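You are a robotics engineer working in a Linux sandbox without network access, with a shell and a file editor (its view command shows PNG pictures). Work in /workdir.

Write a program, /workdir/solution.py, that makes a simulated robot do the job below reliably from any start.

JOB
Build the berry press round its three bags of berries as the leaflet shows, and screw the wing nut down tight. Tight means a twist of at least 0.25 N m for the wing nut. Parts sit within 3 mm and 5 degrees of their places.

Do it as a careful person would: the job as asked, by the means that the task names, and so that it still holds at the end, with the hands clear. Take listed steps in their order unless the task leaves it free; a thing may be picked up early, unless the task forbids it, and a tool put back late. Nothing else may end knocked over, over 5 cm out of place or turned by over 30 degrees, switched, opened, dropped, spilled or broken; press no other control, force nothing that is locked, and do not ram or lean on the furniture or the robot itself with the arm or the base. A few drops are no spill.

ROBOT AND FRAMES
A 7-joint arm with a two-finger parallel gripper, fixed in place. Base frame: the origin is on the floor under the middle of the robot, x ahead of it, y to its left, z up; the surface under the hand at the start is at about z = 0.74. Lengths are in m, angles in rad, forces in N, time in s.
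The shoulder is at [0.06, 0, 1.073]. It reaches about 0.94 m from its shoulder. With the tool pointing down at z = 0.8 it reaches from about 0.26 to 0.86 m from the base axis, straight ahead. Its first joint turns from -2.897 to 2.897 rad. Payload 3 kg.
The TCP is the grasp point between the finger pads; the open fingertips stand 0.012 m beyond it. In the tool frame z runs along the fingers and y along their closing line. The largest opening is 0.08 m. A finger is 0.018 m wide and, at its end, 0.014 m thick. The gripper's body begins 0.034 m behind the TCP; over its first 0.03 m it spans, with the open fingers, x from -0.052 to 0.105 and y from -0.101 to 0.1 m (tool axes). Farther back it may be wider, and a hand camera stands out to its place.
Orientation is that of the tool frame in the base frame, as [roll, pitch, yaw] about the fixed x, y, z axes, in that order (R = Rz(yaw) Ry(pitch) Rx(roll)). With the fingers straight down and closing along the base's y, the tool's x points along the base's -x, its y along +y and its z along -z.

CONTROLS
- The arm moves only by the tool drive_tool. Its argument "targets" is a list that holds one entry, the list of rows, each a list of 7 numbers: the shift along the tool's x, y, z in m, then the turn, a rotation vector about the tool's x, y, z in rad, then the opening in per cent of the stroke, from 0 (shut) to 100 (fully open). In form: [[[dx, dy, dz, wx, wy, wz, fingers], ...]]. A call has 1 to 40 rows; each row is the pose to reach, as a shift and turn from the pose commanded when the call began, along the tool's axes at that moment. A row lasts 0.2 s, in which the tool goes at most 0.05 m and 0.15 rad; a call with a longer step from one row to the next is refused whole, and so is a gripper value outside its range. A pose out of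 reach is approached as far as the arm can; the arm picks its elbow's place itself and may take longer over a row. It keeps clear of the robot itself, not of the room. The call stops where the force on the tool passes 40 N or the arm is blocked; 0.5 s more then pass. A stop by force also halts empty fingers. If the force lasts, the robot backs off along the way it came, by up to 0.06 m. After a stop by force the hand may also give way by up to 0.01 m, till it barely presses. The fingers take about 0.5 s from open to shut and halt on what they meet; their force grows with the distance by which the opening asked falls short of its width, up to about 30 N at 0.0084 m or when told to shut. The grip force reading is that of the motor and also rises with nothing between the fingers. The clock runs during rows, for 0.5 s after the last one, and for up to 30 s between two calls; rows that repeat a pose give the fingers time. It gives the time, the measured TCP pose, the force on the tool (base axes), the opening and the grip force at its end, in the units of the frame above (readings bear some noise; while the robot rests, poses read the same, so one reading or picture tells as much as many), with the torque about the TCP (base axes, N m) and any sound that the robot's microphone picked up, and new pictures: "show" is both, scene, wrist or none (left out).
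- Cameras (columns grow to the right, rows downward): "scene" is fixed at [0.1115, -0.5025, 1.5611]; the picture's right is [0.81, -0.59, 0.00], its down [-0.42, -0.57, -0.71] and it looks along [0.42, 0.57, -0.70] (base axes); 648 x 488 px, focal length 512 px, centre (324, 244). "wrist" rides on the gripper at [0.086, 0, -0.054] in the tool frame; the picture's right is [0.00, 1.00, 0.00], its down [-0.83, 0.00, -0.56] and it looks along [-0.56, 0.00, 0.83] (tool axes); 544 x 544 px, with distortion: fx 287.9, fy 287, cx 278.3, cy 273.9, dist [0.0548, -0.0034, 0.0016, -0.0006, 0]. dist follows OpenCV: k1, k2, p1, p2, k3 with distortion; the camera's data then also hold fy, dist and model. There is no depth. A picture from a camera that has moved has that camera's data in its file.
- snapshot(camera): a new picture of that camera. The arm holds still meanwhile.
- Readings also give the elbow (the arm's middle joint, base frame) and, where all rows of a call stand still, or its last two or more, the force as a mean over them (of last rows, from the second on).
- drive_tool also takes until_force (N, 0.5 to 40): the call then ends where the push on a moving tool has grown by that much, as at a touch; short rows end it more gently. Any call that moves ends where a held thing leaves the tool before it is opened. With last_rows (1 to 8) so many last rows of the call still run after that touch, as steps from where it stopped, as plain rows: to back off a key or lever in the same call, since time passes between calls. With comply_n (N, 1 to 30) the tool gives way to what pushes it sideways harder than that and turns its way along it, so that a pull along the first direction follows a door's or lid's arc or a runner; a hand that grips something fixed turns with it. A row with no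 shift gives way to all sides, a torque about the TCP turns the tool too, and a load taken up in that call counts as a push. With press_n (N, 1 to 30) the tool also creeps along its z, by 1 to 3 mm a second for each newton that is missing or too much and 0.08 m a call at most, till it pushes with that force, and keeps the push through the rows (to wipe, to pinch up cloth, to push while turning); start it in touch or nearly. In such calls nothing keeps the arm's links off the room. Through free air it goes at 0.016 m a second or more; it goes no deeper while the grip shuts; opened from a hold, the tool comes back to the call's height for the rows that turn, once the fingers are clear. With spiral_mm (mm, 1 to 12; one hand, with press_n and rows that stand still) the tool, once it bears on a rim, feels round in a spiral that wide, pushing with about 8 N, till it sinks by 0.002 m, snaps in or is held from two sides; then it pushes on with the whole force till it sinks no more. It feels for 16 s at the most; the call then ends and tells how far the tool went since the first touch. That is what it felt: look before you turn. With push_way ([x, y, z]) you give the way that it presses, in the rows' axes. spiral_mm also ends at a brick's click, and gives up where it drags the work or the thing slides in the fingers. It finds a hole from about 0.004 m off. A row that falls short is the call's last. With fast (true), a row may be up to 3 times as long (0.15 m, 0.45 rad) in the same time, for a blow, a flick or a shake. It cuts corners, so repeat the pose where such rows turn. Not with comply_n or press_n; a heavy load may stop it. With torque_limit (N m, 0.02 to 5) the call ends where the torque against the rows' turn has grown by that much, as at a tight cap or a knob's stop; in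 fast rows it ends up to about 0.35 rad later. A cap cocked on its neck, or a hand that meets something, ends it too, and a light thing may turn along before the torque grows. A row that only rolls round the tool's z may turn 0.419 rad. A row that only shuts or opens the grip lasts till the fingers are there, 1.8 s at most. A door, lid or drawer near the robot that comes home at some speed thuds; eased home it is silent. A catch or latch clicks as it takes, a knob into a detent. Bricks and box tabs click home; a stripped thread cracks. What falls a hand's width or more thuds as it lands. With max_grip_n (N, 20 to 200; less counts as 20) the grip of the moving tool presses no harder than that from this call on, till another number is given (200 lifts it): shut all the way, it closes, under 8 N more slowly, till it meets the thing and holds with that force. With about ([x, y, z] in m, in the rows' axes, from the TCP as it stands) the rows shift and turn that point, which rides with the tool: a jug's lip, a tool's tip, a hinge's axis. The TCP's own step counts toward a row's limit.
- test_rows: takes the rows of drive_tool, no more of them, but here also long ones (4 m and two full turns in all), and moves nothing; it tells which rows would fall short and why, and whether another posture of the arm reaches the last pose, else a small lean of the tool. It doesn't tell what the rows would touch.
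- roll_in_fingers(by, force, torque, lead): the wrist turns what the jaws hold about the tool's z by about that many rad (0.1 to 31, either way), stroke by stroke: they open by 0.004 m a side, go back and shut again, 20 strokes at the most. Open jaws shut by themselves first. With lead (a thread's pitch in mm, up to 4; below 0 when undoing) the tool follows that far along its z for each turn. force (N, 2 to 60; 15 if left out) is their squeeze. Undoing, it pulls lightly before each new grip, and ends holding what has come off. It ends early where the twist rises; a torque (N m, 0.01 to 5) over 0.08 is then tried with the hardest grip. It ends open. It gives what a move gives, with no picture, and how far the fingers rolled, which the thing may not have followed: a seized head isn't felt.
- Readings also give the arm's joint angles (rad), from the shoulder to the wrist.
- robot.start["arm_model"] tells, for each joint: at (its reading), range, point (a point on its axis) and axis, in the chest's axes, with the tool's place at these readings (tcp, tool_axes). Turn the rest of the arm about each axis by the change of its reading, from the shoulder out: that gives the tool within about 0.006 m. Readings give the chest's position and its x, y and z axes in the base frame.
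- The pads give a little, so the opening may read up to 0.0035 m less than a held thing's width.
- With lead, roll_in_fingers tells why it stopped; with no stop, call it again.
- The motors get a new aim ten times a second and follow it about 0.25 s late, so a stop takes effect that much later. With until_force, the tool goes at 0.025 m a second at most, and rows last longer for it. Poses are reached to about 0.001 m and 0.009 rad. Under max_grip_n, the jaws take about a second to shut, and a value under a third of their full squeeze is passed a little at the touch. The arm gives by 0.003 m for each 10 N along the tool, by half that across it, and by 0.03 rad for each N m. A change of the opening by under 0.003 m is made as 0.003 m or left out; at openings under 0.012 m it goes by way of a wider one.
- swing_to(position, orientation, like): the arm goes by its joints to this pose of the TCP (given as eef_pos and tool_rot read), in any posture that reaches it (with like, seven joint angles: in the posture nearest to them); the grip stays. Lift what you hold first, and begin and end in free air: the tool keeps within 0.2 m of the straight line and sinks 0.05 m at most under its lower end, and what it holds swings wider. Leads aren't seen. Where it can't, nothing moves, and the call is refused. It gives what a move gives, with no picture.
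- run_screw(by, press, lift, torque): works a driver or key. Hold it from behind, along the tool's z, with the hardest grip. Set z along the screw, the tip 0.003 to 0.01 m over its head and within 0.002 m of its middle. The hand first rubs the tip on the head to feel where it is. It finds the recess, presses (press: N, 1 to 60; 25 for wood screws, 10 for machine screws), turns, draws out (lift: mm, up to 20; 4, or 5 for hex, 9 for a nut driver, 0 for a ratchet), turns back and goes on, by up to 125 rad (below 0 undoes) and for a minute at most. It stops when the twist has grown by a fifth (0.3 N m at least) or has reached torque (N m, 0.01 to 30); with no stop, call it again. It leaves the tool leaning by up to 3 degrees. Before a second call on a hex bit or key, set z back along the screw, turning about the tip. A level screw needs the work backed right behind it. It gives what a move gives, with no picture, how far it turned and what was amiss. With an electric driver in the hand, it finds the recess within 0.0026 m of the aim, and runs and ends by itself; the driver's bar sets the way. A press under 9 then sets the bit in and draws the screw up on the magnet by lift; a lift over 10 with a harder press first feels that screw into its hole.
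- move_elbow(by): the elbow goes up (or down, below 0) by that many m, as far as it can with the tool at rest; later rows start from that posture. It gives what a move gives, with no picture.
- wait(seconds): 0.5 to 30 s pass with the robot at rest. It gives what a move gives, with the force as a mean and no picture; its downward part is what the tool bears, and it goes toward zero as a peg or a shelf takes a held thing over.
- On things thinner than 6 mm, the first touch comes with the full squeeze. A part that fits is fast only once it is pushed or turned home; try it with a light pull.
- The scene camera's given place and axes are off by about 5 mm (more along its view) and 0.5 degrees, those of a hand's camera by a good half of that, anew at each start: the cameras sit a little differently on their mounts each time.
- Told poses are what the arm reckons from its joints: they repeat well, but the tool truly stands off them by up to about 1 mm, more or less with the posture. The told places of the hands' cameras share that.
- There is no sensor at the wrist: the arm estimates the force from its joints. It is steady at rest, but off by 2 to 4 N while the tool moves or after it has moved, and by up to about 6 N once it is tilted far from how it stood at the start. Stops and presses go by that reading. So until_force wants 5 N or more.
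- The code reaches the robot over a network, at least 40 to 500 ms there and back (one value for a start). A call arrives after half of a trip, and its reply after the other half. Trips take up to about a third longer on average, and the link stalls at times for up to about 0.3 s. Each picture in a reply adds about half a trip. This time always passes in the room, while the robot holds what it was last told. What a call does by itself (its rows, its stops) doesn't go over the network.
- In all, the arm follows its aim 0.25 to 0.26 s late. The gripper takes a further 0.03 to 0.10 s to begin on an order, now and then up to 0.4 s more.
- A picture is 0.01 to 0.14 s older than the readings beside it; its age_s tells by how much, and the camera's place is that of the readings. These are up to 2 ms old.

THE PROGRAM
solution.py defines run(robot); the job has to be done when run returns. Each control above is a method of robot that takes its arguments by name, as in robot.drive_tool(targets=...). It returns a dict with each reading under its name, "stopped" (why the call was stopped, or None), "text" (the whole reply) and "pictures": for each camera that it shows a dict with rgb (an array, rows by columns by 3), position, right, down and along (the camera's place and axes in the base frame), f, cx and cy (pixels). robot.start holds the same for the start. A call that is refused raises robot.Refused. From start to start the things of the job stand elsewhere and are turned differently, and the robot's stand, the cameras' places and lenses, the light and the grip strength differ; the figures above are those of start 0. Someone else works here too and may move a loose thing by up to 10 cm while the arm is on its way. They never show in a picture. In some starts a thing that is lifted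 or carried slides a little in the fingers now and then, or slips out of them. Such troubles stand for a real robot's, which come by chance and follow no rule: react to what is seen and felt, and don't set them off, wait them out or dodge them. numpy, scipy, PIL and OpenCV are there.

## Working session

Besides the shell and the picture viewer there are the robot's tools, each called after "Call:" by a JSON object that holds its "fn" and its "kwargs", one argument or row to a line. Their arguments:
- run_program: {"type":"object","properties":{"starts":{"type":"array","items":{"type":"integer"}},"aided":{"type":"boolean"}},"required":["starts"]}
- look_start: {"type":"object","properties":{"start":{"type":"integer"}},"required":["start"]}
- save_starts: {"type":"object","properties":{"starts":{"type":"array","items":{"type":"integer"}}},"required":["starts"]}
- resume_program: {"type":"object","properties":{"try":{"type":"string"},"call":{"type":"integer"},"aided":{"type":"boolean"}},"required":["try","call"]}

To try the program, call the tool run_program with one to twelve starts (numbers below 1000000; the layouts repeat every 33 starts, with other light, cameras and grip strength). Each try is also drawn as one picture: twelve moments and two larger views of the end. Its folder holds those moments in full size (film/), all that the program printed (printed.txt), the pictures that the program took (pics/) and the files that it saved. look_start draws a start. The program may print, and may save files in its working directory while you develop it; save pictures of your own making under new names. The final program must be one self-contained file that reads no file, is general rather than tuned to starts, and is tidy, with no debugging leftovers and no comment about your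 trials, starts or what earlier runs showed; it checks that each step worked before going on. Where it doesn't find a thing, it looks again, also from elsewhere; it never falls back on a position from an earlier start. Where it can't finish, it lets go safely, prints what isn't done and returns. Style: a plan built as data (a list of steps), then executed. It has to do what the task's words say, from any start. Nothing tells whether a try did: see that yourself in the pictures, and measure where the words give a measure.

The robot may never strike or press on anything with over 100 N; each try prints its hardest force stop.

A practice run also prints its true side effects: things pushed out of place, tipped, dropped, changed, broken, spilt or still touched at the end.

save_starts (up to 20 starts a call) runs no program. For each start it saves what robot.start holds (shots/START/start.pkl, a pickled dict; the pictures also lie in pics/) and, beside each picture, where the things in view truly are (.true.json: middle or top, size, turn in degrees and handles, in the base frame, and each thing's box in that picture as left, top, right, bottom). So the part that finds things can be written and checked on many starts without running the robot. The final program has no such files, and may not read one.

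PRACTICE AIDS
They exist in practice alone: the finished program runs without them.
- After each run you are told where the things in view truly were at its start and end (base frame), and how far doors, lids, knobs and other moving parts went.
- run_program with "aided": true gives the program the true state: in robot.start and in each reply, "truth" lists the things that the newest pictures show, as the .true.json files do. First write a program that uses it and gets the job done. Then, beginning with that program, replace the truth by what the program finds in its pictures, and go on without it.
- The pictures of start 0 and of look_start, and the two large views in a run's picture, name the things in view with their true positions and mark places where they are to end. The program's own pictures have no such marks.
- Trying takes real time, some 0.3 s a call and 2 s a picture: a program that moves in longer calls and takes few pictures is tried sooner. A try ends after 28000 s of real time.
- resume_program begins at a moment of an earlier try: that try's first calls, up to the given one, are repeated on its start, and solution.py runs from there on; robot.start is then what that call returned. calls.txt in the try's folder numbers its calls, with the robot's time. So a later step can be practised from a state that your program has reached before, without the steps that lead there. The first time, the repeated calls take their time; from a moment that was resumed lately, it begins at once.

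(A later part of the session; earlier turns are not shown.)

```bash
cd /workdir && wc -l dev/p*.py && cat dev/p6_job.py
```

```text
   98 dev/p1_geo.py
  159 dev/p2_shapes.py
  159 dev/p3_view.py
  119 dev/p4_find.py
  156 dev/p5_arm.py
  641 dev/p6_job.py
 1332 total
# ---------------------------------------------------------------- the parts and how they are handled

@dataclass(eq=False)
class Part:
    """Heights are those of the part's underside above the table."""
    shape: Shape
    count: int
    width: float            # between the pads
    slack: float            # how much wider the jaws open to take it
    grips: list             # poses of the hand in the part's frame
    turns: np.ndarray       # turns about its axis that are as good in its seat
    entry: float            # where it begins to enter its seat
    engaged: float          # from here down it may be let go
    room: float = 1.2 * MM  # kept between the hand and the press
    play: tuple = (1.2 * MM, 1.2 * MM, 0.0)
    levels: tuple = (4 * MM, 0.0)
    wobble: tuple = (2 * MM, 0.4 * MM, 2 * MM, 0.01, 0.05, 0.01)


@dataclass(eq=False)
class Thing:
    part: Part
    pose: np.ndarray


ALL_ROUND = np.arange(0, 360, 10) * DEG
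BOTH_WAYS = np.array([0, math.pi])
FLOOR, SOCKET_TOP, STAVE_TOP, SPINDLE_TOP = 36 * MM, 51 * MM, 151 * MM, 194 * MM

BAGS = Part(BAG, 3, 46.5 * MM, 22 * MM, [hand_at(69 * MM * UP, yaw, lean * DEG) for lean in (13, 17, 21) for yaw in ALL_ROUND],
            ALL_ROUND, entry=SOCKET_TOP, engaged=FLOOR + 3.5 * MM)
STAVES = Part(STAVE, 10, 9.3 * MM, 18 * MM,
              [hand_at(z * MM * UP, yaw, lean * DEG) for z, lean in ((117, 0), (116, 10), (115, 20), (115, 30), (121, 0)) for yaw in BOTH_WAYS],
              BOTH_WAYS, entry=SOCKET_TOP, engaged=SOCKET_TOP - 2.5 * MM, room=2.7 * MM, play=(2.5 * MM, 0.7 * MM, 0.0))
HOOPS = Part(HOOP, 1, 15 * MM, 16 * MM,
             [hand_at(74 * MM * heading(at) + 23.5 * MM * UP, at + side * math.pi / 2) for at in ALL_ROUND for side in (1, -1)],
             ALL_ROUND, entry=STAVE_TOP, engaged=STAVE_TOP - 4 * MM, wobble=(1.5 * MM, 0.7 * MM, 2 * MM, 0.03, 0.04, 0.02))
BOARDS = Part(BOARD, 1, 45.8 * MM, 16 * MM, [hand_at(30 * MM * heading(yaw) + 27.2 * MM * UP, yaw) for yaw in BOTH_WAYS],
              BOTH_WAYS, entry=SPINDLE_TOP, engaged=118 * MM)
BLOCKS = Part(BLOCK, 1, 52 * MM, 18 * MM, [hand_at(24.5 * MM * UP, yaw) for yaw in ALL_ROUND],
              ALL_ROUND, entry=SPINDLE_TOP, engaged=146 * MM)
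WASHERS = Part(WASHER, 1, 39.4 * MM, 18 * MM, [hand_at(z * MM * UP, yaw) for z in (10, 13) for yaw in ALL_ROUND],
               ALL_ROUND, entry=SPINDLE_TOP, engaged=186 * MM, levels=(12 * MM, 4 * MM, 0.0))
NUTS = Part(NUT, 1, 30.8 * MM, 18 * MM, [hand_at(24 * MM * UP, yaw) for yaw in BOTH_WAYS],
            ALL_ROUND, entry=SPINDLE_TOP, engaged=191 * MM)
PARTS = (BAGS, STAVES, HOOPS, BOARDS, BLOCKS, WASHERS, NUTS)

SLIDES = grid(span(6 * MM, 1.5 * MM), [0], np.arange(-9, 13, 1.5) * MM, [0], span(14 * DEG, DEG), [0])
NUDGES = grid(span(6 * MM, MM), span(6 * MM, MM), [0], [0], [0], span(3 * DEG, DEG))
PERCHES = grid(span(4 * MM, 2 * MM), span(4 * MM, 2 * MM), np.arange(0, 25, 2) * MM, span(0.06, 0.03), span(0.06, 0.03), [0])
TURNS = grid([0], [0], span(3 * MM, 1.5 * MM), [0], [0], span(60 * DEG, 3 * DEG))
SEARCH = np.array([(0, 0, 0), (0, 0, 0), (1, 0, 0), (-1, 0, 0), (0, 1, 0), (0, -1, 0), (2, 0, 0), (-2, 0, 0)])

SURVEYS = (  # x, y, distance of the camera, turn of the hand against its bearing
    [(0.64, 0.45, 0.43, 160 * DEG), (0.62, 0.13, 0.43, 160 * DEG), (0.62, -0.19, 0.43, 160 * DEG)],
    [(x, y, 0.33, 90 * DEG) for x, ys in ((0.5, (-0.25, 0.0, 0.25, 0.5)), (0.7, (0.5, 0.25, 0.0, -0.25))) for y in ys],
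)
CALIBRATION_POSES = (  # turn against the bearing, offset from the spindle, height, lean
    (170 * DEG, 0.01, 0.25, 0.0), (85 * DEG, 0.01, 0.25, 0.2), (0.0, 0.03, 0.26, 0.4), (0.0, -0.03, 0.24, -0.15), (-90 * DEG, 0.01, 0.25, 0.0))
TIGHT = 0.55


# ---------------------------------------------------------------- the job

class Job:
    def __init__(self, robot):
        self.arm = Arm(robot)
        self.pan = None
        self.trays = []
        self.loose = []         # things still to be fitted
        self.built = []         # things in the press, with poses in the pan's frame
        self.held = None        # the thing in the hand, with its pose in the hand's frame
        self.taken_from = None
        self.mirages = []       # sightings that a close look did not bear out
        self.tray_home = None

    # -------- what is where

    def press(self):
        return [] if self.pan is None else [(PAN, self.pan)] + [(t.part.shape, self.pan @ t.pose) for t in self.built]

    def scenery(self, without=None):
        return self.press() + [(TRAY, pose) for pose in self.trays] + [(t.part.shape, t.pose) for t in self.loose if t is not without]

    def in_hand(self):
        return [(self.held.part.shape, self.arm.pose @ self.held.pose)] if self.held else []

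    def tray_under(self, pose):
        return next((tray for tray in self.trays if np.all(np.abs((inverse(tray) @ pose)[:2, 3]) < (0.167, 0.14))), None)

    def ground(self, pose):
        return TABLE + (0.0 if self.tray_under(pose) is None else 4 * MM)

    # -------- moving about

    def go(self, *targets, **options):
        """A move that nothing should stop."""
        stopped = self.arm.move(*targets, **options)
        self.check_hold()
        if stopped:
            raise Trouble(f"the arm was stopped: {stopped}")

    def check_hold(self):
        if self.held and self.arm.gap < self.held.part.width - 5 * MM:
            part, self.held = self.held.part, None
            self.loose.append(Thing(part, self.taken_from))
            raise Trouble(f"the {part.shape.name} slipped out of the fingers")

    def safe_height(self, hand, over_press):
        """The height of the hand at which it and its load clear the things below."""
        points = hand_points(self.arm.gap)
        if self.held:
            points = np.vstack([points, carry(self.held.pose, self.held.part.shape.hull)])
        return TABLE + (0.222 if over_press else 0.142) - (points @ hand[2, :3]).min()

    def travel(self, target):
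        """Up, over and down to the target."""
        if self.arm.contorted():
            self.go(at_height(self.arm.aim, max(self.arm.aim[2, 3], self.safe_height(self.arm.aim, True) + 0.06)))
            self.arm.unwind(hand_at(SHOULDER + 0.5 * heading(bearing(self.arm.aim)) + 0.08 * UP, bearing(self.arm.aim)))
        start = self.arm.aim
        route = [at_height(start, max(start[2, 3], self.safe_height(start, self.pan is None or apart(start, self.pan) < 0.15)))]
        end = at_height(target, max(target[2, 3], self.safe_height(target, self.pan is None or apart(target, self.pan) < 0.15)))
        legs = math.ceil(apart(start, target) / 0.15)
        for k in range(1, legs):
            stop = between(route[0], end, k / legs)
            stop = at_height(stop, max(stop[2, 3], self.safe_height(stop, self.pan is None or apart(stop, self.pan) < 0.25)))
            while stretch(stop) > LONGEST_STRETCH:
                stop = shifted(stop, -0.01 * heading(bearing(stop)))
            route.append(stop)
        self.go(route[0], *route, end, end, target, target, rest=0)
        self.arm.settle()

    def viewpoint(self, place, distance, turn, lean=0.3):
        """The reachable pose of the hand from which the camera has the place in the middle of its free view."""
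        yaw = bearing(frame(place)) + turn
        for lean in np.arange(lean, -0.5, -0.1):
            hand = hand_at(place, yaw, lean)
            camera = hand @ self.arm.mount
            ray = camera[:3, :3] @ [0, -0.28, 0.96]
            hand = shifted(hand, place - distance * ray - camera[:3, 3])
            if reachable(hand):
                return hand
        while stretch(hand) > EASY_STRETCH:
            hand = shifted(hand, -0.01 * heading(bearing(hand)))
        return hand

    def look_from(self, hand):
        self.travel(hand)
        return self.arm.look()

    def handiest(self, hands, opening, things, also=lambda hand: 0.0):
        """The index of the pose with the most room and the least stretch, or None if none will do."""
        points, now = hand_points(opening), tilt_and_yaw(self.arm.aim)[1]
        costs = []
        for hand in hands:
            cost = math.inf
            if reachable(hand):
                placed = carry(hand, points)
                room = clearance(placed, things)
                if room > 0.5 * MM and placed[:, 2].min() > self.ground(hand) + 0.5 * MM:
                    tilt, yaw = tilt_and_yaw(hand)
                    cost = (max(0.0, 7 * MM - room) / MM + 0.3 * max(0.0, stretch(hand) - EASY_STRETCH) / MM
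                            + 4 * np.linalg.norm(tilt) + 0.2 * abs(yaw - now) + also(hand))
            costs.append(cost)
        return int(np.argmin(costs)) if min(costs) < math.inf else None

    # -------- finding things

    def survey(self):
        """Looks over the table until the pan and all loose parts are found."""
        if not self.held:
            self.arm.opening = FULLY_OPEN
        views = []
        for stops in SURVEYS:
            if abs(stops[-1][1] - self.arm.aim[1, 3]) < abs(stops[0][1] - self.arm.aim[1, 3]):
                stops = stops[::-1]
            views += [self.look_from(self.viewpoint(np.array([x, y, TABLE]), distance, turn)) for x, y, distance, turn in stops]
            if self.pan is None:
                self.pan = self.pan_among(views, ROUGHLY_RESTING)
            if self.pan is not None and self.take_stock(views):
                return
        if self.pan is None:
            raise Trouble("the pan is not to be seen")

    def pan_among(self, views, sigma=RESTING):
        """The pan's pose as seen best, wherever it stands in the views."""
        found = []
        for view in views:
            found += sightings(view, PAN, TABLE, view.eye, 0.3, self.in_hand(), 4, sigma)
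            if self.built:
                riders = [(t.part.shape, t.pose) for t in self.built]
                guesses = [pose for _, pose in found]
                if any(shape is HOOP for shape, _ in riders):
                    guesses += sweep(view, HOOP, TABLE + 133.5 * MM, view.eye, 0.3, 2)
                found = [self.loaded_pan(view, guess, riders) for guess in guesses]
        score, pose = max(found, key=lambda sighting: sighting[0], default=(0.0, None))
        return at_height(pose, TABLE) if score > 0.5 else None

    def loaded_pan(self, view, guess, riders):
        """Fits the pan at a guessed place, with what is built on it, over all its turns."""
        fits = []
        for yaw in yaw_of(self.pan) + span(45 * DEG, 3 * DEG):
            pose = upright(*guess[:2, 3], TABLE, yaw)
            things = [(PAN, pose)] + [(shape, pose @ seat) for shape, seat in riders]
            seen = [(view.edges(shape, place, things + self.in_hand()), place) for shape, place in things]
            fits.append((sum(len(edges) * view.scores(edges, place, view.soft) for edges, place in seen), pose, things))
        _, pose, things = max(fits, key=lambda fit: fit[0])
        return track(view, PAN, pose, things[1:] + self.in_hand(), NUDGES, RESTING)[::-1]

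    def take_stock(self, views):
        """Lists the trays and the loose parts anew; tells whether all were found."""
        wanted = {part: part.count - sum(t.part is part for t in self.built + ([self.held] if self.held else [])) for part in PARTS}
        trays, found = [], []
        for view in views:
            trays += sightings(view, TRAY, TABLE, view.eye, 0.25, self.press(), 3)
            for part in PARTS:
                for level in part.levels[:-1] if wanted[part] else ():
                    found += [(score, Thing(part, pose)) for score, pose in
                              sightings(view, part.shape, TABLE + level, view.eye, 0.3, self.press(), 3 + 3 * wanted[part])]
        self.trays, self.loose = [], []
        for score, pose in sorted(trays, key=lambda sighting: -sighting[0]):
            if score > 0.45 and all(apart(pose, tray) > 0.27 for tray in self.trays):
                self.trays.append(pose @ upright(yaw=math.pi * (pose[0, 0] < 0)))
        for score, thing in sorted(found, key=lambda sighting: -sighting[0] - self.likelihood(sighting[1])):
            taken = self.press() + [(t.part.shape, t.pose) for t in self.loose]
            if (score > 0.48 and wanted[thing.part] and not any(overlap((thing.part.shape, thing.pose), other) for other in taken)
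                    and not any(t.part is thing.part and apart(t.pose, thing.pose) < 6 * MM for t in self.mirages + self.loose)):
                self.loose.append(thing)
                wanted[thing.part] -= 1
        return not any(wanted.values())

    def likelihood(self, thing):
        """Parts mostly stand on a tray, and staves in line with it."""
        tray = self.tray_under(thing.pose)
        if tray is None:
            return -0.2
        return 0.2 * (thing.part is STAVES and abs(wrapped(yaw_of(thing.pose) - yaw_of(tray), math.pi)) < 5 * DEG)

    def calibrate(self):
        """Measures the camera's seat on the hand, and the pan, from five sides of the pan."""
        views, poses = [], []
        for turn, offset, height, lean in CALIBRATION_POSES * 2:
            yaw = bearing(self.pan) + turn
            view = self.look_from(hand_at(self.pan[:3, 3] + offset * heading(yaw) + height * UP, yaw, lean))
            found = sightings(view, PAN, TABLE, self.pan[:3, 3], 0.15, [], 3, ROUGHLY_RESTING)
            if not found or found[0][0] < 0.5:
                self.pan = None
                self.survey()
                continue
            self.pan = at_height(upright(*found[0][1][:3, 3], yaw_of(found[0][1])), TABLE)
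            views, poses = views[-4:] + [view], poses[-4:] + [found[0][1]]
            if len(views) == 5:
                mount, pan = calibrate(views, poses, self.arm.mount)
                fits = [refine([view], PAN, pan, [], RESTING) for view in views]
                if all(score > 0.6 and apart(pose, pan) < 0.9 * MM for pose, score in fits):
                    self.arm.mount = mount
                    self.pan = pan @ upright(yaw=SOCKETS[np.argmax(sum(spout_scores(view, pan, []) for view in views))])
                    return
                for view in views:
                    view.mount = self.arm.mount
        raise Trouble("the views of the pan do not agree")

    def watch_pan(self, view):
        """Updates the pan's pose; tells whether it still stood where it was last seen."""
        others = self.scenery()[1:] + self.in_hand()
        if len(view.edges(PAN, self.pan, others)) < 60:
            return True
        pose, score = track(view, PAN, self.pan, others, NUDGES, (1.5 * MM, 1.5 * MM, 1e-5, 1e-5, 1e-5, 0.015))
        if score > 0.5:
            still, self.pan = apart(pose, self.pan) < 3 * MM, pose
            return still
        self.find_pan()
        return False

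    def find_pan(self):
        for turn, distance in ((0.0, 0.42), (90 * DEG, 0.42), (170 * DEG, 0.48)):
< truncated lines 286-330 >
... = self.choose_grip(thing)
        if grip is None:
            self.draw_near(thing)
            thing = self.next_loose(part)
            grip = self.choose_grip(thing)
        self.arm.opening = part.width + part.slack
        for _ in range(4):
            if grip is None:
                break
            expected = thing.pose
            if not self.close_look(thing, expected @ grip):
                self.mirages.append(thing)
                self.loose = []
                raise Trouble(f"the {part.shape.name} is not where it was seen")
            grip = self.choose_grip(thing)
            if grip is not None and apart(thing.pose, expected) < 15 * MM:
                return self.grasp(thing, grip)
        self.loose = []
        raise Trouble(f"the hand cannot get at the {part.shape.name}")

    def grasp(self, thing, grip):
        part, hand = thing.part, thing.pose @ grip
        above = carry(thing.pose, part.shape.hull)[:, 2].max() - carry(hand, hand_points(0.0))[:, 2].min() + 6 * MM
        self.go(at_height(hand, self.arm.aim[2, 3]), shifted(hand, above * UP), step=0.02)
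        self.arm.centre(np.zeros(3), hand[:3, 3])
        if apart(self.arm.pose, hand) < 3 * MM:
            self.arm.feel((hand[2, 3] - self.arm.pose[2, 3]) * UP, 10)
        if self.arm.pose[2, 3] - hand[2, 3] < 3 * MM:
            self.arm.jaws(0.0)
        if abs(self.arm.gap - part.width) > 3.5 * MM:
            self.arm.jaws(part.width + part.slack)
            self.go(shifted(self.arm.aim, 0.05 * UP), step=0.02)
            raise Trouble(f"the fingers missed the {part.shape.name}")
        self.loose.remove(thing)
        self.held = Thing(part, inverse(at_height(hand, self.arm.pose[2, 3])) @ thing.pose)
        self.taken_from, self.mirages = thing.pose, []
        self.go(shifted(self.arm.aim, 0.025 * UP), step=0.01, rest=0)

    def watch_held(self, view):
        """Measures how the part sits in the fingers."""
        part = self.held.part
        pose, score = track(view, part.shape, view.hand @ self.held.pose, self.press(), SLIDES, part.wobble, view.hand)
        if part is STAVES:
            pose, _ = refine([view], FOOTED_STAVE, swung_to_foot(view, pose), [], part.wobble, view.hand, reaches=(2.0, 1.5))
        if score > 0.3:
            self.held.pose = inverse(view.hand) @ pose

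    # -------- the tray

    def slide_tray(self, tray, distance):
        """Hooks both fingertips on the tray's near rim and slides it along its length."""
        start, rim = (-0.148, -0.155) if distance < 0 else (-0.19, -0.179)
        hand = tray @ hand_at((start, 0, 0.0185), 0.0, -8 * DEG)
        self.arm.opening = 0.06
        self.travel(shifted(hand, 0.03 * UP))
        self.arm.feel(-0.03 * UP)
        if self.arm.pose[2, 3] < hand[2, 3] + 4 * MM:
            self.arm.feel((rim - start + distance) * tray[:3, 0], 30)
            self.arm.shift(-math.copysign(6 * MM, distance) * tray[:3, 0])
        self.go(shifted(self.arm.aim, 0.05 * UP), step=0.02)

    def find_tray(self, tray):
        view = self.look_from(self.viewpoint(tray[:3, 3], 0.4, 0.0, 0.0))
        found = sightings(view, TRAY, TABLE, tray[:3, 3], 0.13, self.press(), 3)
        if not found or found[0][0] < 0.4:
            raise Trouble("the tray is not to be seen")
        return found[0][1] @ upright(yaw=math.pi * (found[0][1][0, 0] < 0))

    def draw_near(self, thing):
        """Pulls the tray towards the robot until the thing on it is within easy reach."""
        tray = self.tray_under(thing.pose)
        if tray is None:
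            return
        distance = next((d for d in np.arange(0.01, 0.2, 0.01) if self.choose_grip(thing, -d * tray[:3, 0]) is not None), None)
        if distance is not None:
            tray = self.find_tray(tray)
            self.tray_home = tray if self.tray_home is None else self.tray_home
            self.slide_tray(tray, -distance - 0.015)
            self.survey()

    def return_tray(self):
        for _ in range(3):
            if self.tray_home is None:
                return
            tray = self.find_tray(min(self.trays + [shifted(self.tray_home, -0.1 * self.tray_home[:3, 0])],
                                      key=lambda pose: apart(pose, self.tray_home)))
            self.trays = [pose for pose in self.trays if apart(pose, tray) > 0.2] + [tray]
            distance = (inverse(tray) @ self.tray_home)[0, 3]
            if distance < 0.02:
                self.tray_home = None
            else:
                self.slide_tray(tray, distance - 0.008)
        if self.tray_home is not None:
            raise Trouble("the tray did not slide back")

    # -------- fitting a part

    def lowest(self, seat):
        """How low the held part's underside can go at its seat before the hand would touch the press."""
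        part = self.held.part
        points = carry(self.pan @ seat @ inverse(self.held.pose), hand_points(part.width + 12 * MM))
        for rise in np.arange(-3, 30, 0.5) * MM:
            if clearance(points + rise * UP, self.press()) > part.room:
                return seat[2, 3] + rise
        return math.inf

    def choose_turn(self, seat):
        """The seat, turned in the one of its equal ways that suits the hand best."""
        part = self.held.part
        seats = [seat @ upright(yaw=turn) for turn in part.turns]
        hands = [self.pan @ at_height(pose, max(pose[2, 3], part.engaged)) @ inverse(self.held.pose) for pose in seats]

        def preference(hand):
            cost = 0.0 if reachable(at_height(hand, self.safe_height(hand, True))) else math.inf
            if part is NUTS:        # leaves the wrist room for half a turn
                cost += 5 * abs(twist(hand) - 135 * DEG)
            return cost

        best = self.handiest(hands, part.width + 12 * MM, self.press(), preference)
        if best is None:
            raise Trouble(f"the hand cannot bring the {part.shape.name} to its place")
        return seats[best]

    def hover(self, seat, height):
        return self.pan @ at_height(seat, height) @ inverse(self.held.pose)

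    def insert(self, seat):
        """Lowers the held part into its seat, until it may be let go; gives the seat as turned."""
        part = self.held.part
        for aside in SEARCH:
            seat = self.choose_turn(seat)
            self.travel(self.hover(seat, SPINDLE_TOP + 0.02))
            view = self.arm.look()
            self.watch_held(view)
            if not self.watch_pan(view):
                continue
            self.go(self.hover(seat, SPINDLE_TOP + 0.02), self.hover(seat, part.entry + 8 * MM), step=0.03)
            if part.entry < SPINDLE_TOP and not self.watch_pan(self.arm.look()):
                continue
            self.arm.centre(self.held.pose[:3, 3], carry(self.pan @ seat, aside * part.play))
            self.arm.feel((TABLE + self.lowest(seat) - self.underside()) * UP)
            self.check_hold()
            if self.underside() < TABLE + part.engaged:
                return seat
            self.go(shifted(self.arm.aim, (TABLE + part.entry + 8 * MM - self.underside()) * UP), step=0.01)
        raise Trouble(f"the {part.shape.name} does not go into its place")

    def underside(self):
        return (self.arm.pose @ self.held.pose)[2, 3]

    def release(self):
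        self.arm.jaws(self.held.part.width + 12 * MM)
        self.held = None
        self.go(shifted(self.arm.aim, 0.02 * UP), shifted(self.arm.aim, 0.085 * UP), step=0.02, rest=1)

    def inspect(self, part, seat):
        """Looks whether the part sits in its seat; if it sits askew, it counts as loose again."""
        sigma = (3 * MM, 3 * MM, 1e-5, 1e-5, 1e-5, 1e-5) if part is BAGS else (1.5 * MM, 1.5 * MM, 3 * MM, 0.02, 0.02, 0.03)
        middle = part.shape.hull[:, 2].max() / 2 * UP
        for turn in (None, 0.0, 120 * DEG):
            if turn is not None:
                self.travel(self.viewpoint(carry(self.pan @ seat, 2 * middle), 0.2, turn, 0.0))
            view = self.arm.look()
            self.built.append(Thing(part, seat))
            try:
                still = self.watch_pan(view)
            finally:
                self.built.pop()
            goal = self.pan @ seat
            pose, score = track(view, part.shape, goal, self.press(), NUDGES if part is BAGS else PERCHES, sigma)
            if still and score > 0.35:
                off = np.linalg.norm(carry(pose, middle) - carry(goal, middle)) + (tilt_of(pose) > 4 * DEG)
                if off < 2.6 * MM or part is STAVES and off < 9 * MM and self.tap_home(goal):
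                    self.built.append(Thing(part, seat))
                    return
                self.loose.append(Thing(part, pose))
                break
        raise Trouble(f"the {part.shape.name} does not sit in its place")

    def tap_home(self, stave):
        """Presses on the stave's top with the shut fingertips; tells whether it then stands at its full depth."""
        hand = min((stave @ hand_at(127 * MM * UP, yaw) for yaw in BOTH_WAYS),
                   key=lambda hand: angle_between(hand, self.arm.aim) + 9 * (not reachable(hand)))
        self.arm.opening = 0.0
        self.travel(shifted(hand, 0.02 * UP))
        self.arm.feel(-0.022 * UP, 14)
        height = self.arm.pose[2, 3] - hand[2, 3]
        self.go(shifted(hand, 0.05 * UP), step=0.02)
        return height < 1.5 * MM

    def fit(self, part, seat):
        if not self.held:
            self.fetch(part)
        seat = self.insert(seat)
        self.release()
        self.inspect(part, seat)

    # -------- the nut

    def start_nut(self, part, seat):
        """Sets the nut on the spindle and gives it its first half turn."""
        if not self.held:
            self.fetch(part)
        self.insert(seat)
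        self.half_turn(0.2)
        seat = self.nut_in_hand()
        self.release()
        self.inspect(part, seat)

    def nut_in_hand(self):
        pose = inverse(self.pan) @ self.arm.pose @ self.held.pose
        return upright(z=pose[2, 3], yaw=yaw_of(pose))

    def half_turn(self, step):
        """Turns the held nut clockwise as far as the wrist goes; tells whether it met resistance."""
        return self.arm.roll(min(math.pi, twist(self.arm.aim) - TWIST_RANGE[0]), step, press_n=5, torque_limit=TIGHT)

    def watch_nut(self, nut):
        """Looks at the nut from above, the wrist wound back; gives the hand's pose for the next grip."""
        def grip():
            return max((self.pan @ nut.pose @ grip for grip in nut.part.grips), key=lambda hand: twist(hand) * reachable(hand))

        for _ in range(4):
            above = shifted(grip(), 0.03 * UP)
            if apart(above, self.arm.aim) < 0.01:
                self.arm.roll(twist(self.arm.aim) - twist(above), 0.4)
            else:
                self.travel(above)
            view = self.arm.look()
            if self.watch_pan(view):
                pose, score = track(view, NUT, self.pan @ nut.pose, self.press()[:-1], TURNS, (MM, MM, 3 * MM, 0.01, 0.01, 1.0))
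                if score > 0.35:
                    pose = inverse(self.pan) @ pose
                    nut.pose = upright(z=pose[2, 3], yaw=yaw_of(pose))
                    return grip()
        raise Trouble("the nut is not to be seen on the spindle")

    def screw_down(self, seat_height):
        """Runs the nut down by half turns, with a look before each new grip, and tightens it."""
        arm, nut, tight = self.arm, self.built[-1], False
        for _ in range(24):
            hand = self.watch_nut(nut)
            down = nut.pose[2, 3] < seat_height + 2.2 * MM
            if tight and down:
                return
            arm.settle()
            self.go(shifted(hand, 0.03 * UP))
            arm.feel(-0.03 * UP, 12)
            if arm.pose[2, 3] < hand[2, 3] + 3 * MM:
                arm.jaws(0.0)
            if abs(arm.gap - nut.part.width) < 3.5 * MM:
                self.held = Thing(nut.part, inverse(hand) @ self.pan @ nut.pose)
                stopped = self.half_turn(0.15 if down else 0.3)
                tight = stopped and down and self.holds_twist()
                if stopped and not down:
                    arm.roll(max(-math.pi, twist(arm.aim) - TWIST_RANGE[1]), 0.2, torque_limit=2 * TIGHT)
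                nut.pose, self.held = self.nut_in_hand(), None
            arm.jaws(nut.part.width + 14 * MM)
            self.go(at_height(arm.aim, hand[2, 3] + 0.03), step=0.02)
        raise Trouble("the nut does not get tight")

    def holds_twist(self):
        """Winds on in small steps until the fingers bear on the wings with well over the twist asked."""
        for _ in range(45):
            if twist(self.arm.aim) < TWIST_RANGE[0] or self.arm.roll(0.022):
                break
            if self.arm.reading["wrist_torque"][2] > TIGHT + 0.1:
                return True
        return False

    # -------- ending

    def let_go(self):
        """Sets down what is still in the hand and leaves the hand clear above the table."""
        if self.held:
            hand = self.taken_from @ inverse(self.held.pose)
            self.travel(shifted(hand, 0.03 * UP))
            self.arm.feel(-0.032 * UP)
            self.release()
        self.go(at_height(self.arm.aim, max(self.arm.aim[2, 3], TABLE + 0.3)))


def on_ring(radius, angle, z):
    return upright(*(radius * heading(angle))[:2], z, angle + math.pi / 2)


# Seats are in the pan's frame, whose x points to the spout.
PLAN = [
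    ("find the pan and the parts", Job.survey, ()),
    ("measure the pan and the camera", Job.calibrate, ()),
    *((f"stand bag {k + 1} between the ribs", Job.fit, (BAGS, on_ring(34 * MM, angle, FLOOR))) for k, angle in enumerate(RIBS + 60 * DEG)),
    *((f"stand stave {k + 1} in its socket", Job.fit, (STAVES, on_ring(69.7 * MM, angle, FLOOR))) for k, angle in enumerate(SOCKETS)),
    ("push the tray back", Job.return_tray, ()),
    ("put the hoop over the staves", Job.fit, (HOOPS, upright(z=133.5 * MM))),
    ("lay the board on the bags", Job.fit, (BOARDS, upright(z=114 * MM, yaw=math.pi / 2))),
    ("put the block on the board", Job.fit, (BLOCKS, upright(z=142 * MM))),
    ("put the washer on the block", Job.fit, (WASHERS, upright(z=172 * MM))),
    ("start the wing nut on the spindle", Job.start_nut, (NUTS, upright(z=178 * MM))),
    ("screw the wing nut down tight", Job.screw_down, (178 * MM,)),
]
ATTEMPTS = 8


def carry_out(job, name, action, arguments):
    for _ in range(ATTEMPTS):
        try:
            action(job, *arguments)
            return True
        except (Trouble, ValueError, cv2.error) as trouble:
            print(f"{name}: {trouble}")
    return False


def run(robot):
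    job = Job(robot)
    left = list(PLAN)
    while left and carry_out(job, *left[0]):
        left.pop(0)
    carry_out(job, "let go", Job.let_go, ())
    print("Not done: " + "; ".join(name for name, *_ in left) if left else "The press is built and the wing nut is tight.")
```

```bash
cd /workdir && cat dev/p1_geo.py dev/p2_shapes.py
```

```text
"""Builds the berry press round its three bags and screws the wing nut down.

Everything is found with the wrist camera by matching edge models of the parts.
Poses are 4 x 4 matrices in the base frame; a part's origin is the middle of its underside.
"""
import itertools
import math
from dataclasses import dataclass

import cv2
import numpy as np
from scipy.spatial.transform import Rotation

MM = 0.001
DEG = math.pi / 180
UP = np.array([0.0, 0.0, 1.0])
TABLE = 0.74


# ---------------------------------------------------------------- poses

def spin(vector):
    return Rotation.from_rotvec(vector).as_matrix()


def frame(place=(0, 0, 0), axes=np.eye(3)):
    pose = np.eye(4)
    pose[:3, :3], pose[:3, 3] = axes, place
    return pose


def upright(x=0.0, y=0.0, z=0.0, yaw=0.0):
    return frame((x, y, z), spin(UP * yaw))


def step_of(six):
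    """Poses for shifts and rotation vectors, one or many."""
    six = np.asarray(six, float)
    pose = np.tile(np.eye(4), six.shape[:-1] + (1, 1))
    pose[..., :3, :3], pose[..., :3, 3] = spin(six[..., 3:]), six[..., :3]
    return pose


def inverse(pose):
    return frame(-pose[:3, :3].T @ pose[:3, 3], pose[:3, :3].T)


def carry(pose, points):
    return points @ np.swapaxes(pose[..., :3, :3], -1, -2) + (pose[:, None, :3, 3] if pose.ndim == 3 else pose[:3, 3])


def shifted(pose, by):
    return frame(pose[:3, 3] + by, pose[:3, :3])


def at_height(pose, z):
    return shifted(pose, UP * (z - pose[2, 3]))


def yaw_of(pose):
    return math.atan2(pose[1, 0], pose[0, 0])


def heading(angle):
    return np.array([math.cos(angle), math.sin(angle), 0.0])


def wrapped(angle, period=2 * math.pi):
    return (angle + period / 2) % period - period / 2


def apart(one, other):
    return float(np.linalg.norm(one[:2, 3] - other[:2, 3]))


def tilt_of(pose):
    return math.acos(min(1.0, pose[2, 2]))


def turned_like(pose, other, period):
    """The pose, turned about its axis as near to the other as its symmetry allows."""
    turn = yaw_of(inverse(pose) @ other)
    return pose @ upright(yaw=turn - (wrapped(turn, period) if period else 0.0))


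def hand_at(place, yaw=0.0, lean=0.0):
    """Fingers down, the camera on the side opposite to yaw, the hand leaning towards yaw."""
    return frame(place, spin(UP * yaw) @ spin([0, lean + math.pi, 0]))


def grid(*axes):
    return np.stack(np.meshgrid(*axes, indexing="ij"), -1).reshape(-1, len(axes))


def span(half, step):
    return np.arange(-round(half / step), round(half / step) + 1) * step


# ---------------------------------------------------------------- solids and their edges (sizes in mm)

def line(start, end, spacing=2.5):
    """Points along an edge, each with the edge's direction."""
    start, end = np.array(start, float), np.array(end, float)
    length = np.linalg.norm(end - start)
    count = max(2, round(length / spacing))
    points = start + ((np.arange(count) + 1.0) / (count + 1))[:, None] * (end - start)
    return np.hstack([points * MM, np.tile((end - start) / length, (count, 1))])


def circle(radius, z, count=None):
    angle = np.linspace(0, 2 * math.pi, count or max(20, round(2.2 * radius)), endpoint=False)
    cos, sin = np.cos(angle), np.sin(angle)
    return np.column_stack([radius * MM * cos, radius * MM * sin, z * MM + 0 * cos, -sin, cos, 0 * cos])


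def outline(corners, z, spacing=2.5):
    return np.vstack([line((*a, z), (*b, z), spacing) for a, b in zip(corners, corners[1:] + corners[:1])])


def turned(edges, angles):
    return np.vstack([np.hstack([edges[:, :3] @ spin(UP * a).T, edges[:, 3:] @ spin(UP * a).T]) for a in angles])


class Box:
    def __init__(self, x, y, z):
        self.sides = np.array([x, y, z], float)
        self.low, self.high = self.sides.T * MM

    def face(self, level=1):
        (x0, x1), (y0, y1), z = self.sides
        return outline([(x0, y0), (x1, y0), (x1, y1), (x0, y1)], z[level])

    def edges(self):
        x, y, z = self.sides
        posts = [line((a, b, z[0]), (a, b, z[1]), 4) for a in x for b in y]
        return np.vstack([self.face(0), self.face(1), *posts])

    def distance(self, points):
        out = np.maximum(self.low - points, points - self.high)
        return np.linalg.norm(np.maximum(out, 0), axis=-1) + np.minimum(out.max(-1), 0)

    def hides(self, eye, points, skin):
        way = points - eye + 1e-12
        a, b = (self.low + skin - eye) / way, (self.high - skin - eye) / way
        return np.maximum(np.minimum(a, b).max(1), 0) < np.minimum(np.maximum(a, b).min(1), 1)


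class Tube:
    def __init__(self, inner, outer, z):
        self.inner, self.outer, self.low, self.high = inner * MM, outer * MM, z[0] * MM, z[1] * MM

    def edges(self):
        return np.vstack([circle(self.outer / MM, z / MM) for z in (self.low, self.high)])

    def distance(self, points):
        radius = np.hypot(points[..., 0], points[..., 1])
        out = np.stack([np.maximum(radius - self.outer, self.inner - radius if self.inner else -1),
                        np.maximum(self.low - points[..., 2], points[..., 2] - self.high)], -1)
        return np.linalg.norm(np.maximum(out, 0), axis=-1) + np.minimum(out.max(-1), 0)

    def hides(self, eye, points, skin):
        way = points - eye + 1e-12
        a, b = (self.low + skin - eye[2]) / way[:, 2], (self.high - skin - eye[2]) / way[:, 2]
        first, last = np.maximum(np.minimum(a, b), 0), np.minimum(np.maximum(a, b), 1)
        nearest = np.clip(-(way[:, :2] @ eye[:2]) / (way[:, :2] ** 2).sum(1), first, last)
        radii = [np.linalg.norm(eye[:2] + t[:, None] * way[:, :2], axis=1) for t in (first, last, nearest)]
        return (first < last) & (radii[2] < self.outer - skin) & (np.maximum(*radii[:2]) > self.inner + skin)

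    def flanks(self, eye):
        """The two straight edges of the outline as seen from the eye."""
        reach = math.hypot(*eye[:2])
        if reach < 1.05 * self.outer:
            return np.zeros((0, 6))
        side = math.acos(self.outer / reach)
        post = line((self.outer / MM, 0, self.low / MM), (self.outer / MM, 0, self.high / MM))
        return turned(post, math.atan2(eye[1], eye[0]) + np.array([side, -side]))


class Shape:
    """A part: its solids, the level outline by which it is searched, its other edges and its paint.

    period is the turn about its axis after which it looks the same, 0 for a round part.
    """

    def __init__(self, name, solids, top, more=(), period=0.0, barrel=None, paint=None, spots=None):
        self.name, self.solids, self.period, self.barrel, self.paint = name, solids, period, barrel, paint
        self.top = np.vstack(top)
        self.angular = bool(np.abs(np.sum(self.top[:, :2] * self.top[:, 3:5], axis=1)).max() > MM)
        self.edges = np.vstack([self.top, *more])
        self.hull = np.vstack([solid.edges()[:, :3] for solid in solids])
        self.spots = None if spots is None else spots[:, :3]

    def edges_from(self, eye):
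        return self.edges if self.barrel is None else np.vstack([self.edges, self.barrel.flanks(eye)])


def clearance(points, things):
    near = [(shape, pose) for shape, pose in things if np.linalg.norm(points[0, :2] - pose[:2, 3]) < 0.36]
    return min([solid.distance(carry(inverse(pose), points)).min() for shape, pose in near for solid in shape.solids], default=1.0)


def overlap(one, other):
    return min(clearance(carry(a[1], a[0].hull), [b]) for a, b in ((one, other), (other, one))) < -MM


SOCKETS = np.arange(10) * 36 * DEG
RIBS = np.arange(3) * 120 * DEG
SOCKET_EDGES = np.vstack([line((r, -w, 51), (r, w, 51), 5) for r, w in ((60.45, 11.5), (64.15, 11.5), (75.2, 15), (79.55, 15))]
                         + [line((65, w, 51), (75, w, 51)) for w in (-17.45, 17.45)])
PAN_MARKS = np.vstack([turned(line((12, w, 44.5), (58, w, 44.5)), RIBS) for w in (-1.5, 1.5)]
                      + [line((106, w, 36), (125, w, 35), 1) for w in (-6.1, 6.1)])
PAN = Shape("pan", [Tube(99.6, 103.75, (36, 56)), Tube(0, 103.75, (28, 36)), Tube(0, 6, (36, 191))],
            [circle(103.75, 56), circle(99.6, 56, 110)], [circle(4.2, 194), turned(SOCKET_EDGES, SOCKETS), PAN_MARKS[::2]],
            period=36 * DEG, paint="red", spots=np.vstack([circle(101.7, 56, 30), circle(89, 36, 60)]))

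TRAY_RIM = [Box((-169, 169), sorted((s * 138, s * 142.5)), (0, 13.4)) for s in (-1, 1)]
TRAY_RIM += [Box(sorted((s * 164.5, s * 169)), (-142.5, 142.5), (0, 13.4)) for s in (-1, 1)]
TRAY = Shape("tray", TRAY_RIM,
             [line((s * 169.2, -125, 13.4), (s * 169.2, 125, 13.4), 4) for s in (-1, 1)]
             + [line((-150, s * 142.5, 13.4), (150, s * 142.5, 13.4), 4) for s in (-1, 1)],
             period=180 * DEG, paint="slate", spots=outline([(-158, -132), (158, -132), (158, 132), (-158, 132)], 4, 20))

BAG = Shape("bag", [Tube(0, 20, (0, 76)), Tube(0, 22, (7.5, 60))], [circle(5.55, 78.4, 28), circle(2.5, 78.4, 16)],
            [circle(20, 76, 30), circle(22, 7.5, 40)], barrel=Tube(0, 23, (12, 66)),
            paint="purple", spots=np.vstack([circle(10, 77, 12), circle(15, 76.5, 20)]))

POSTS = [(x, y) for x in (-17, 17) for y in (-5, 5)]
STAVE = Shape("stave", [Box((-17, 17), (-5, 5), (0, 113.5)), Box((-15.5, 15.5), (-3.5, 3.5), (0, 115))],
              [outline([(-17, -5), (17, -5), (17, 5), (-17, 5)], 113.5, 2)],
              [outline([(-15.5, -3.5), (15.5, -3.5), (15.5, 3.5), (-15.5, 3.5)], 115, 3), *(line((*at, 20), (*at, 113), 4) for at in POSTS)],
              period=180 * DEG, paint="wood",
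              spots=np.vstack([line((-15, 0, 115), (15, 0, 115))]
                              + [line((x, y, 25), (x, y, 110), 10) for x, y in ((17, 0), (-17, 0), (0, 5), (0, -5))]))

FOOTED_STAVE = Shape("stave", STAVE.solids, [STAVE.edges], [line((x, -4, 2.5), (x, 4, 2.5), 0.5) for x in (-17, 17)])

HOOP = Shape("hoop", [Tube(66.7, 81.1, (17.5, 21)), Tube(78, 81.1, (0, 21))], [circle(66.7, 21), circle(81.1, 21)],
             [circle(83, 0, 60)])

BATTENS = [Box((-40, 40), y, (14, 27)) for y in ((-23, -11), (11, 23))]
BOARD = Shape("board", [Tube(6.6, 61.5, (0, 14)), *BATTENS], [circle(61.5, 14), circle(6.6, 14)],
              [circle(61.5, 0, 50), *(batten.face() for batten in BATTENS)],
              period=180 * DEG, paint="wood", spots=circle(53, 14, 40))

BLOCK = Shape("block", [Tube(6.6, 26, (0, 30))], [circle(26, 30), circle(7.7, 30)], [circle(26, 0, 40)],
              barrel=Tube(0, 26, (0, 30)), paint="wood", spots=circle(17, 30))

WASHER = Shape("washer", [Tube(6.6, 20, (0, 6))], [circle(20, 6), circle(7.2, 6)], [circle(20, 0, 30)],
               paint="brass", spots=circle(14, 6))

WING_EDGES = np.vstack([line((18, y, 26.5), (36, y, 32.5), 1.5) for y in (-3.7, 3.7)] + [line((41, -3.7, 31), (41, 3.7, 31))])
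NUT = Shape("nut", [Tube(6, 16, (0, 26)), Box((16, 41), (-3.7, 3.7), (12, 26)), Box((-41, -16), (-3.7, 3.7), (12, 26))],
            [circle(16, 26), circle(6.6, 26)], [circle(16, 0, 30), turned(WING_EDGES, (0, math.pi))],
            period=180 * DEG, barrel=Tube(0, 16, (0, 26)), paint="iron",
            spots=np.vstack([circle(12, 26), turned(line((20, 0, 27), (36, 0, 32.5)), (0, math.pi))]))
```

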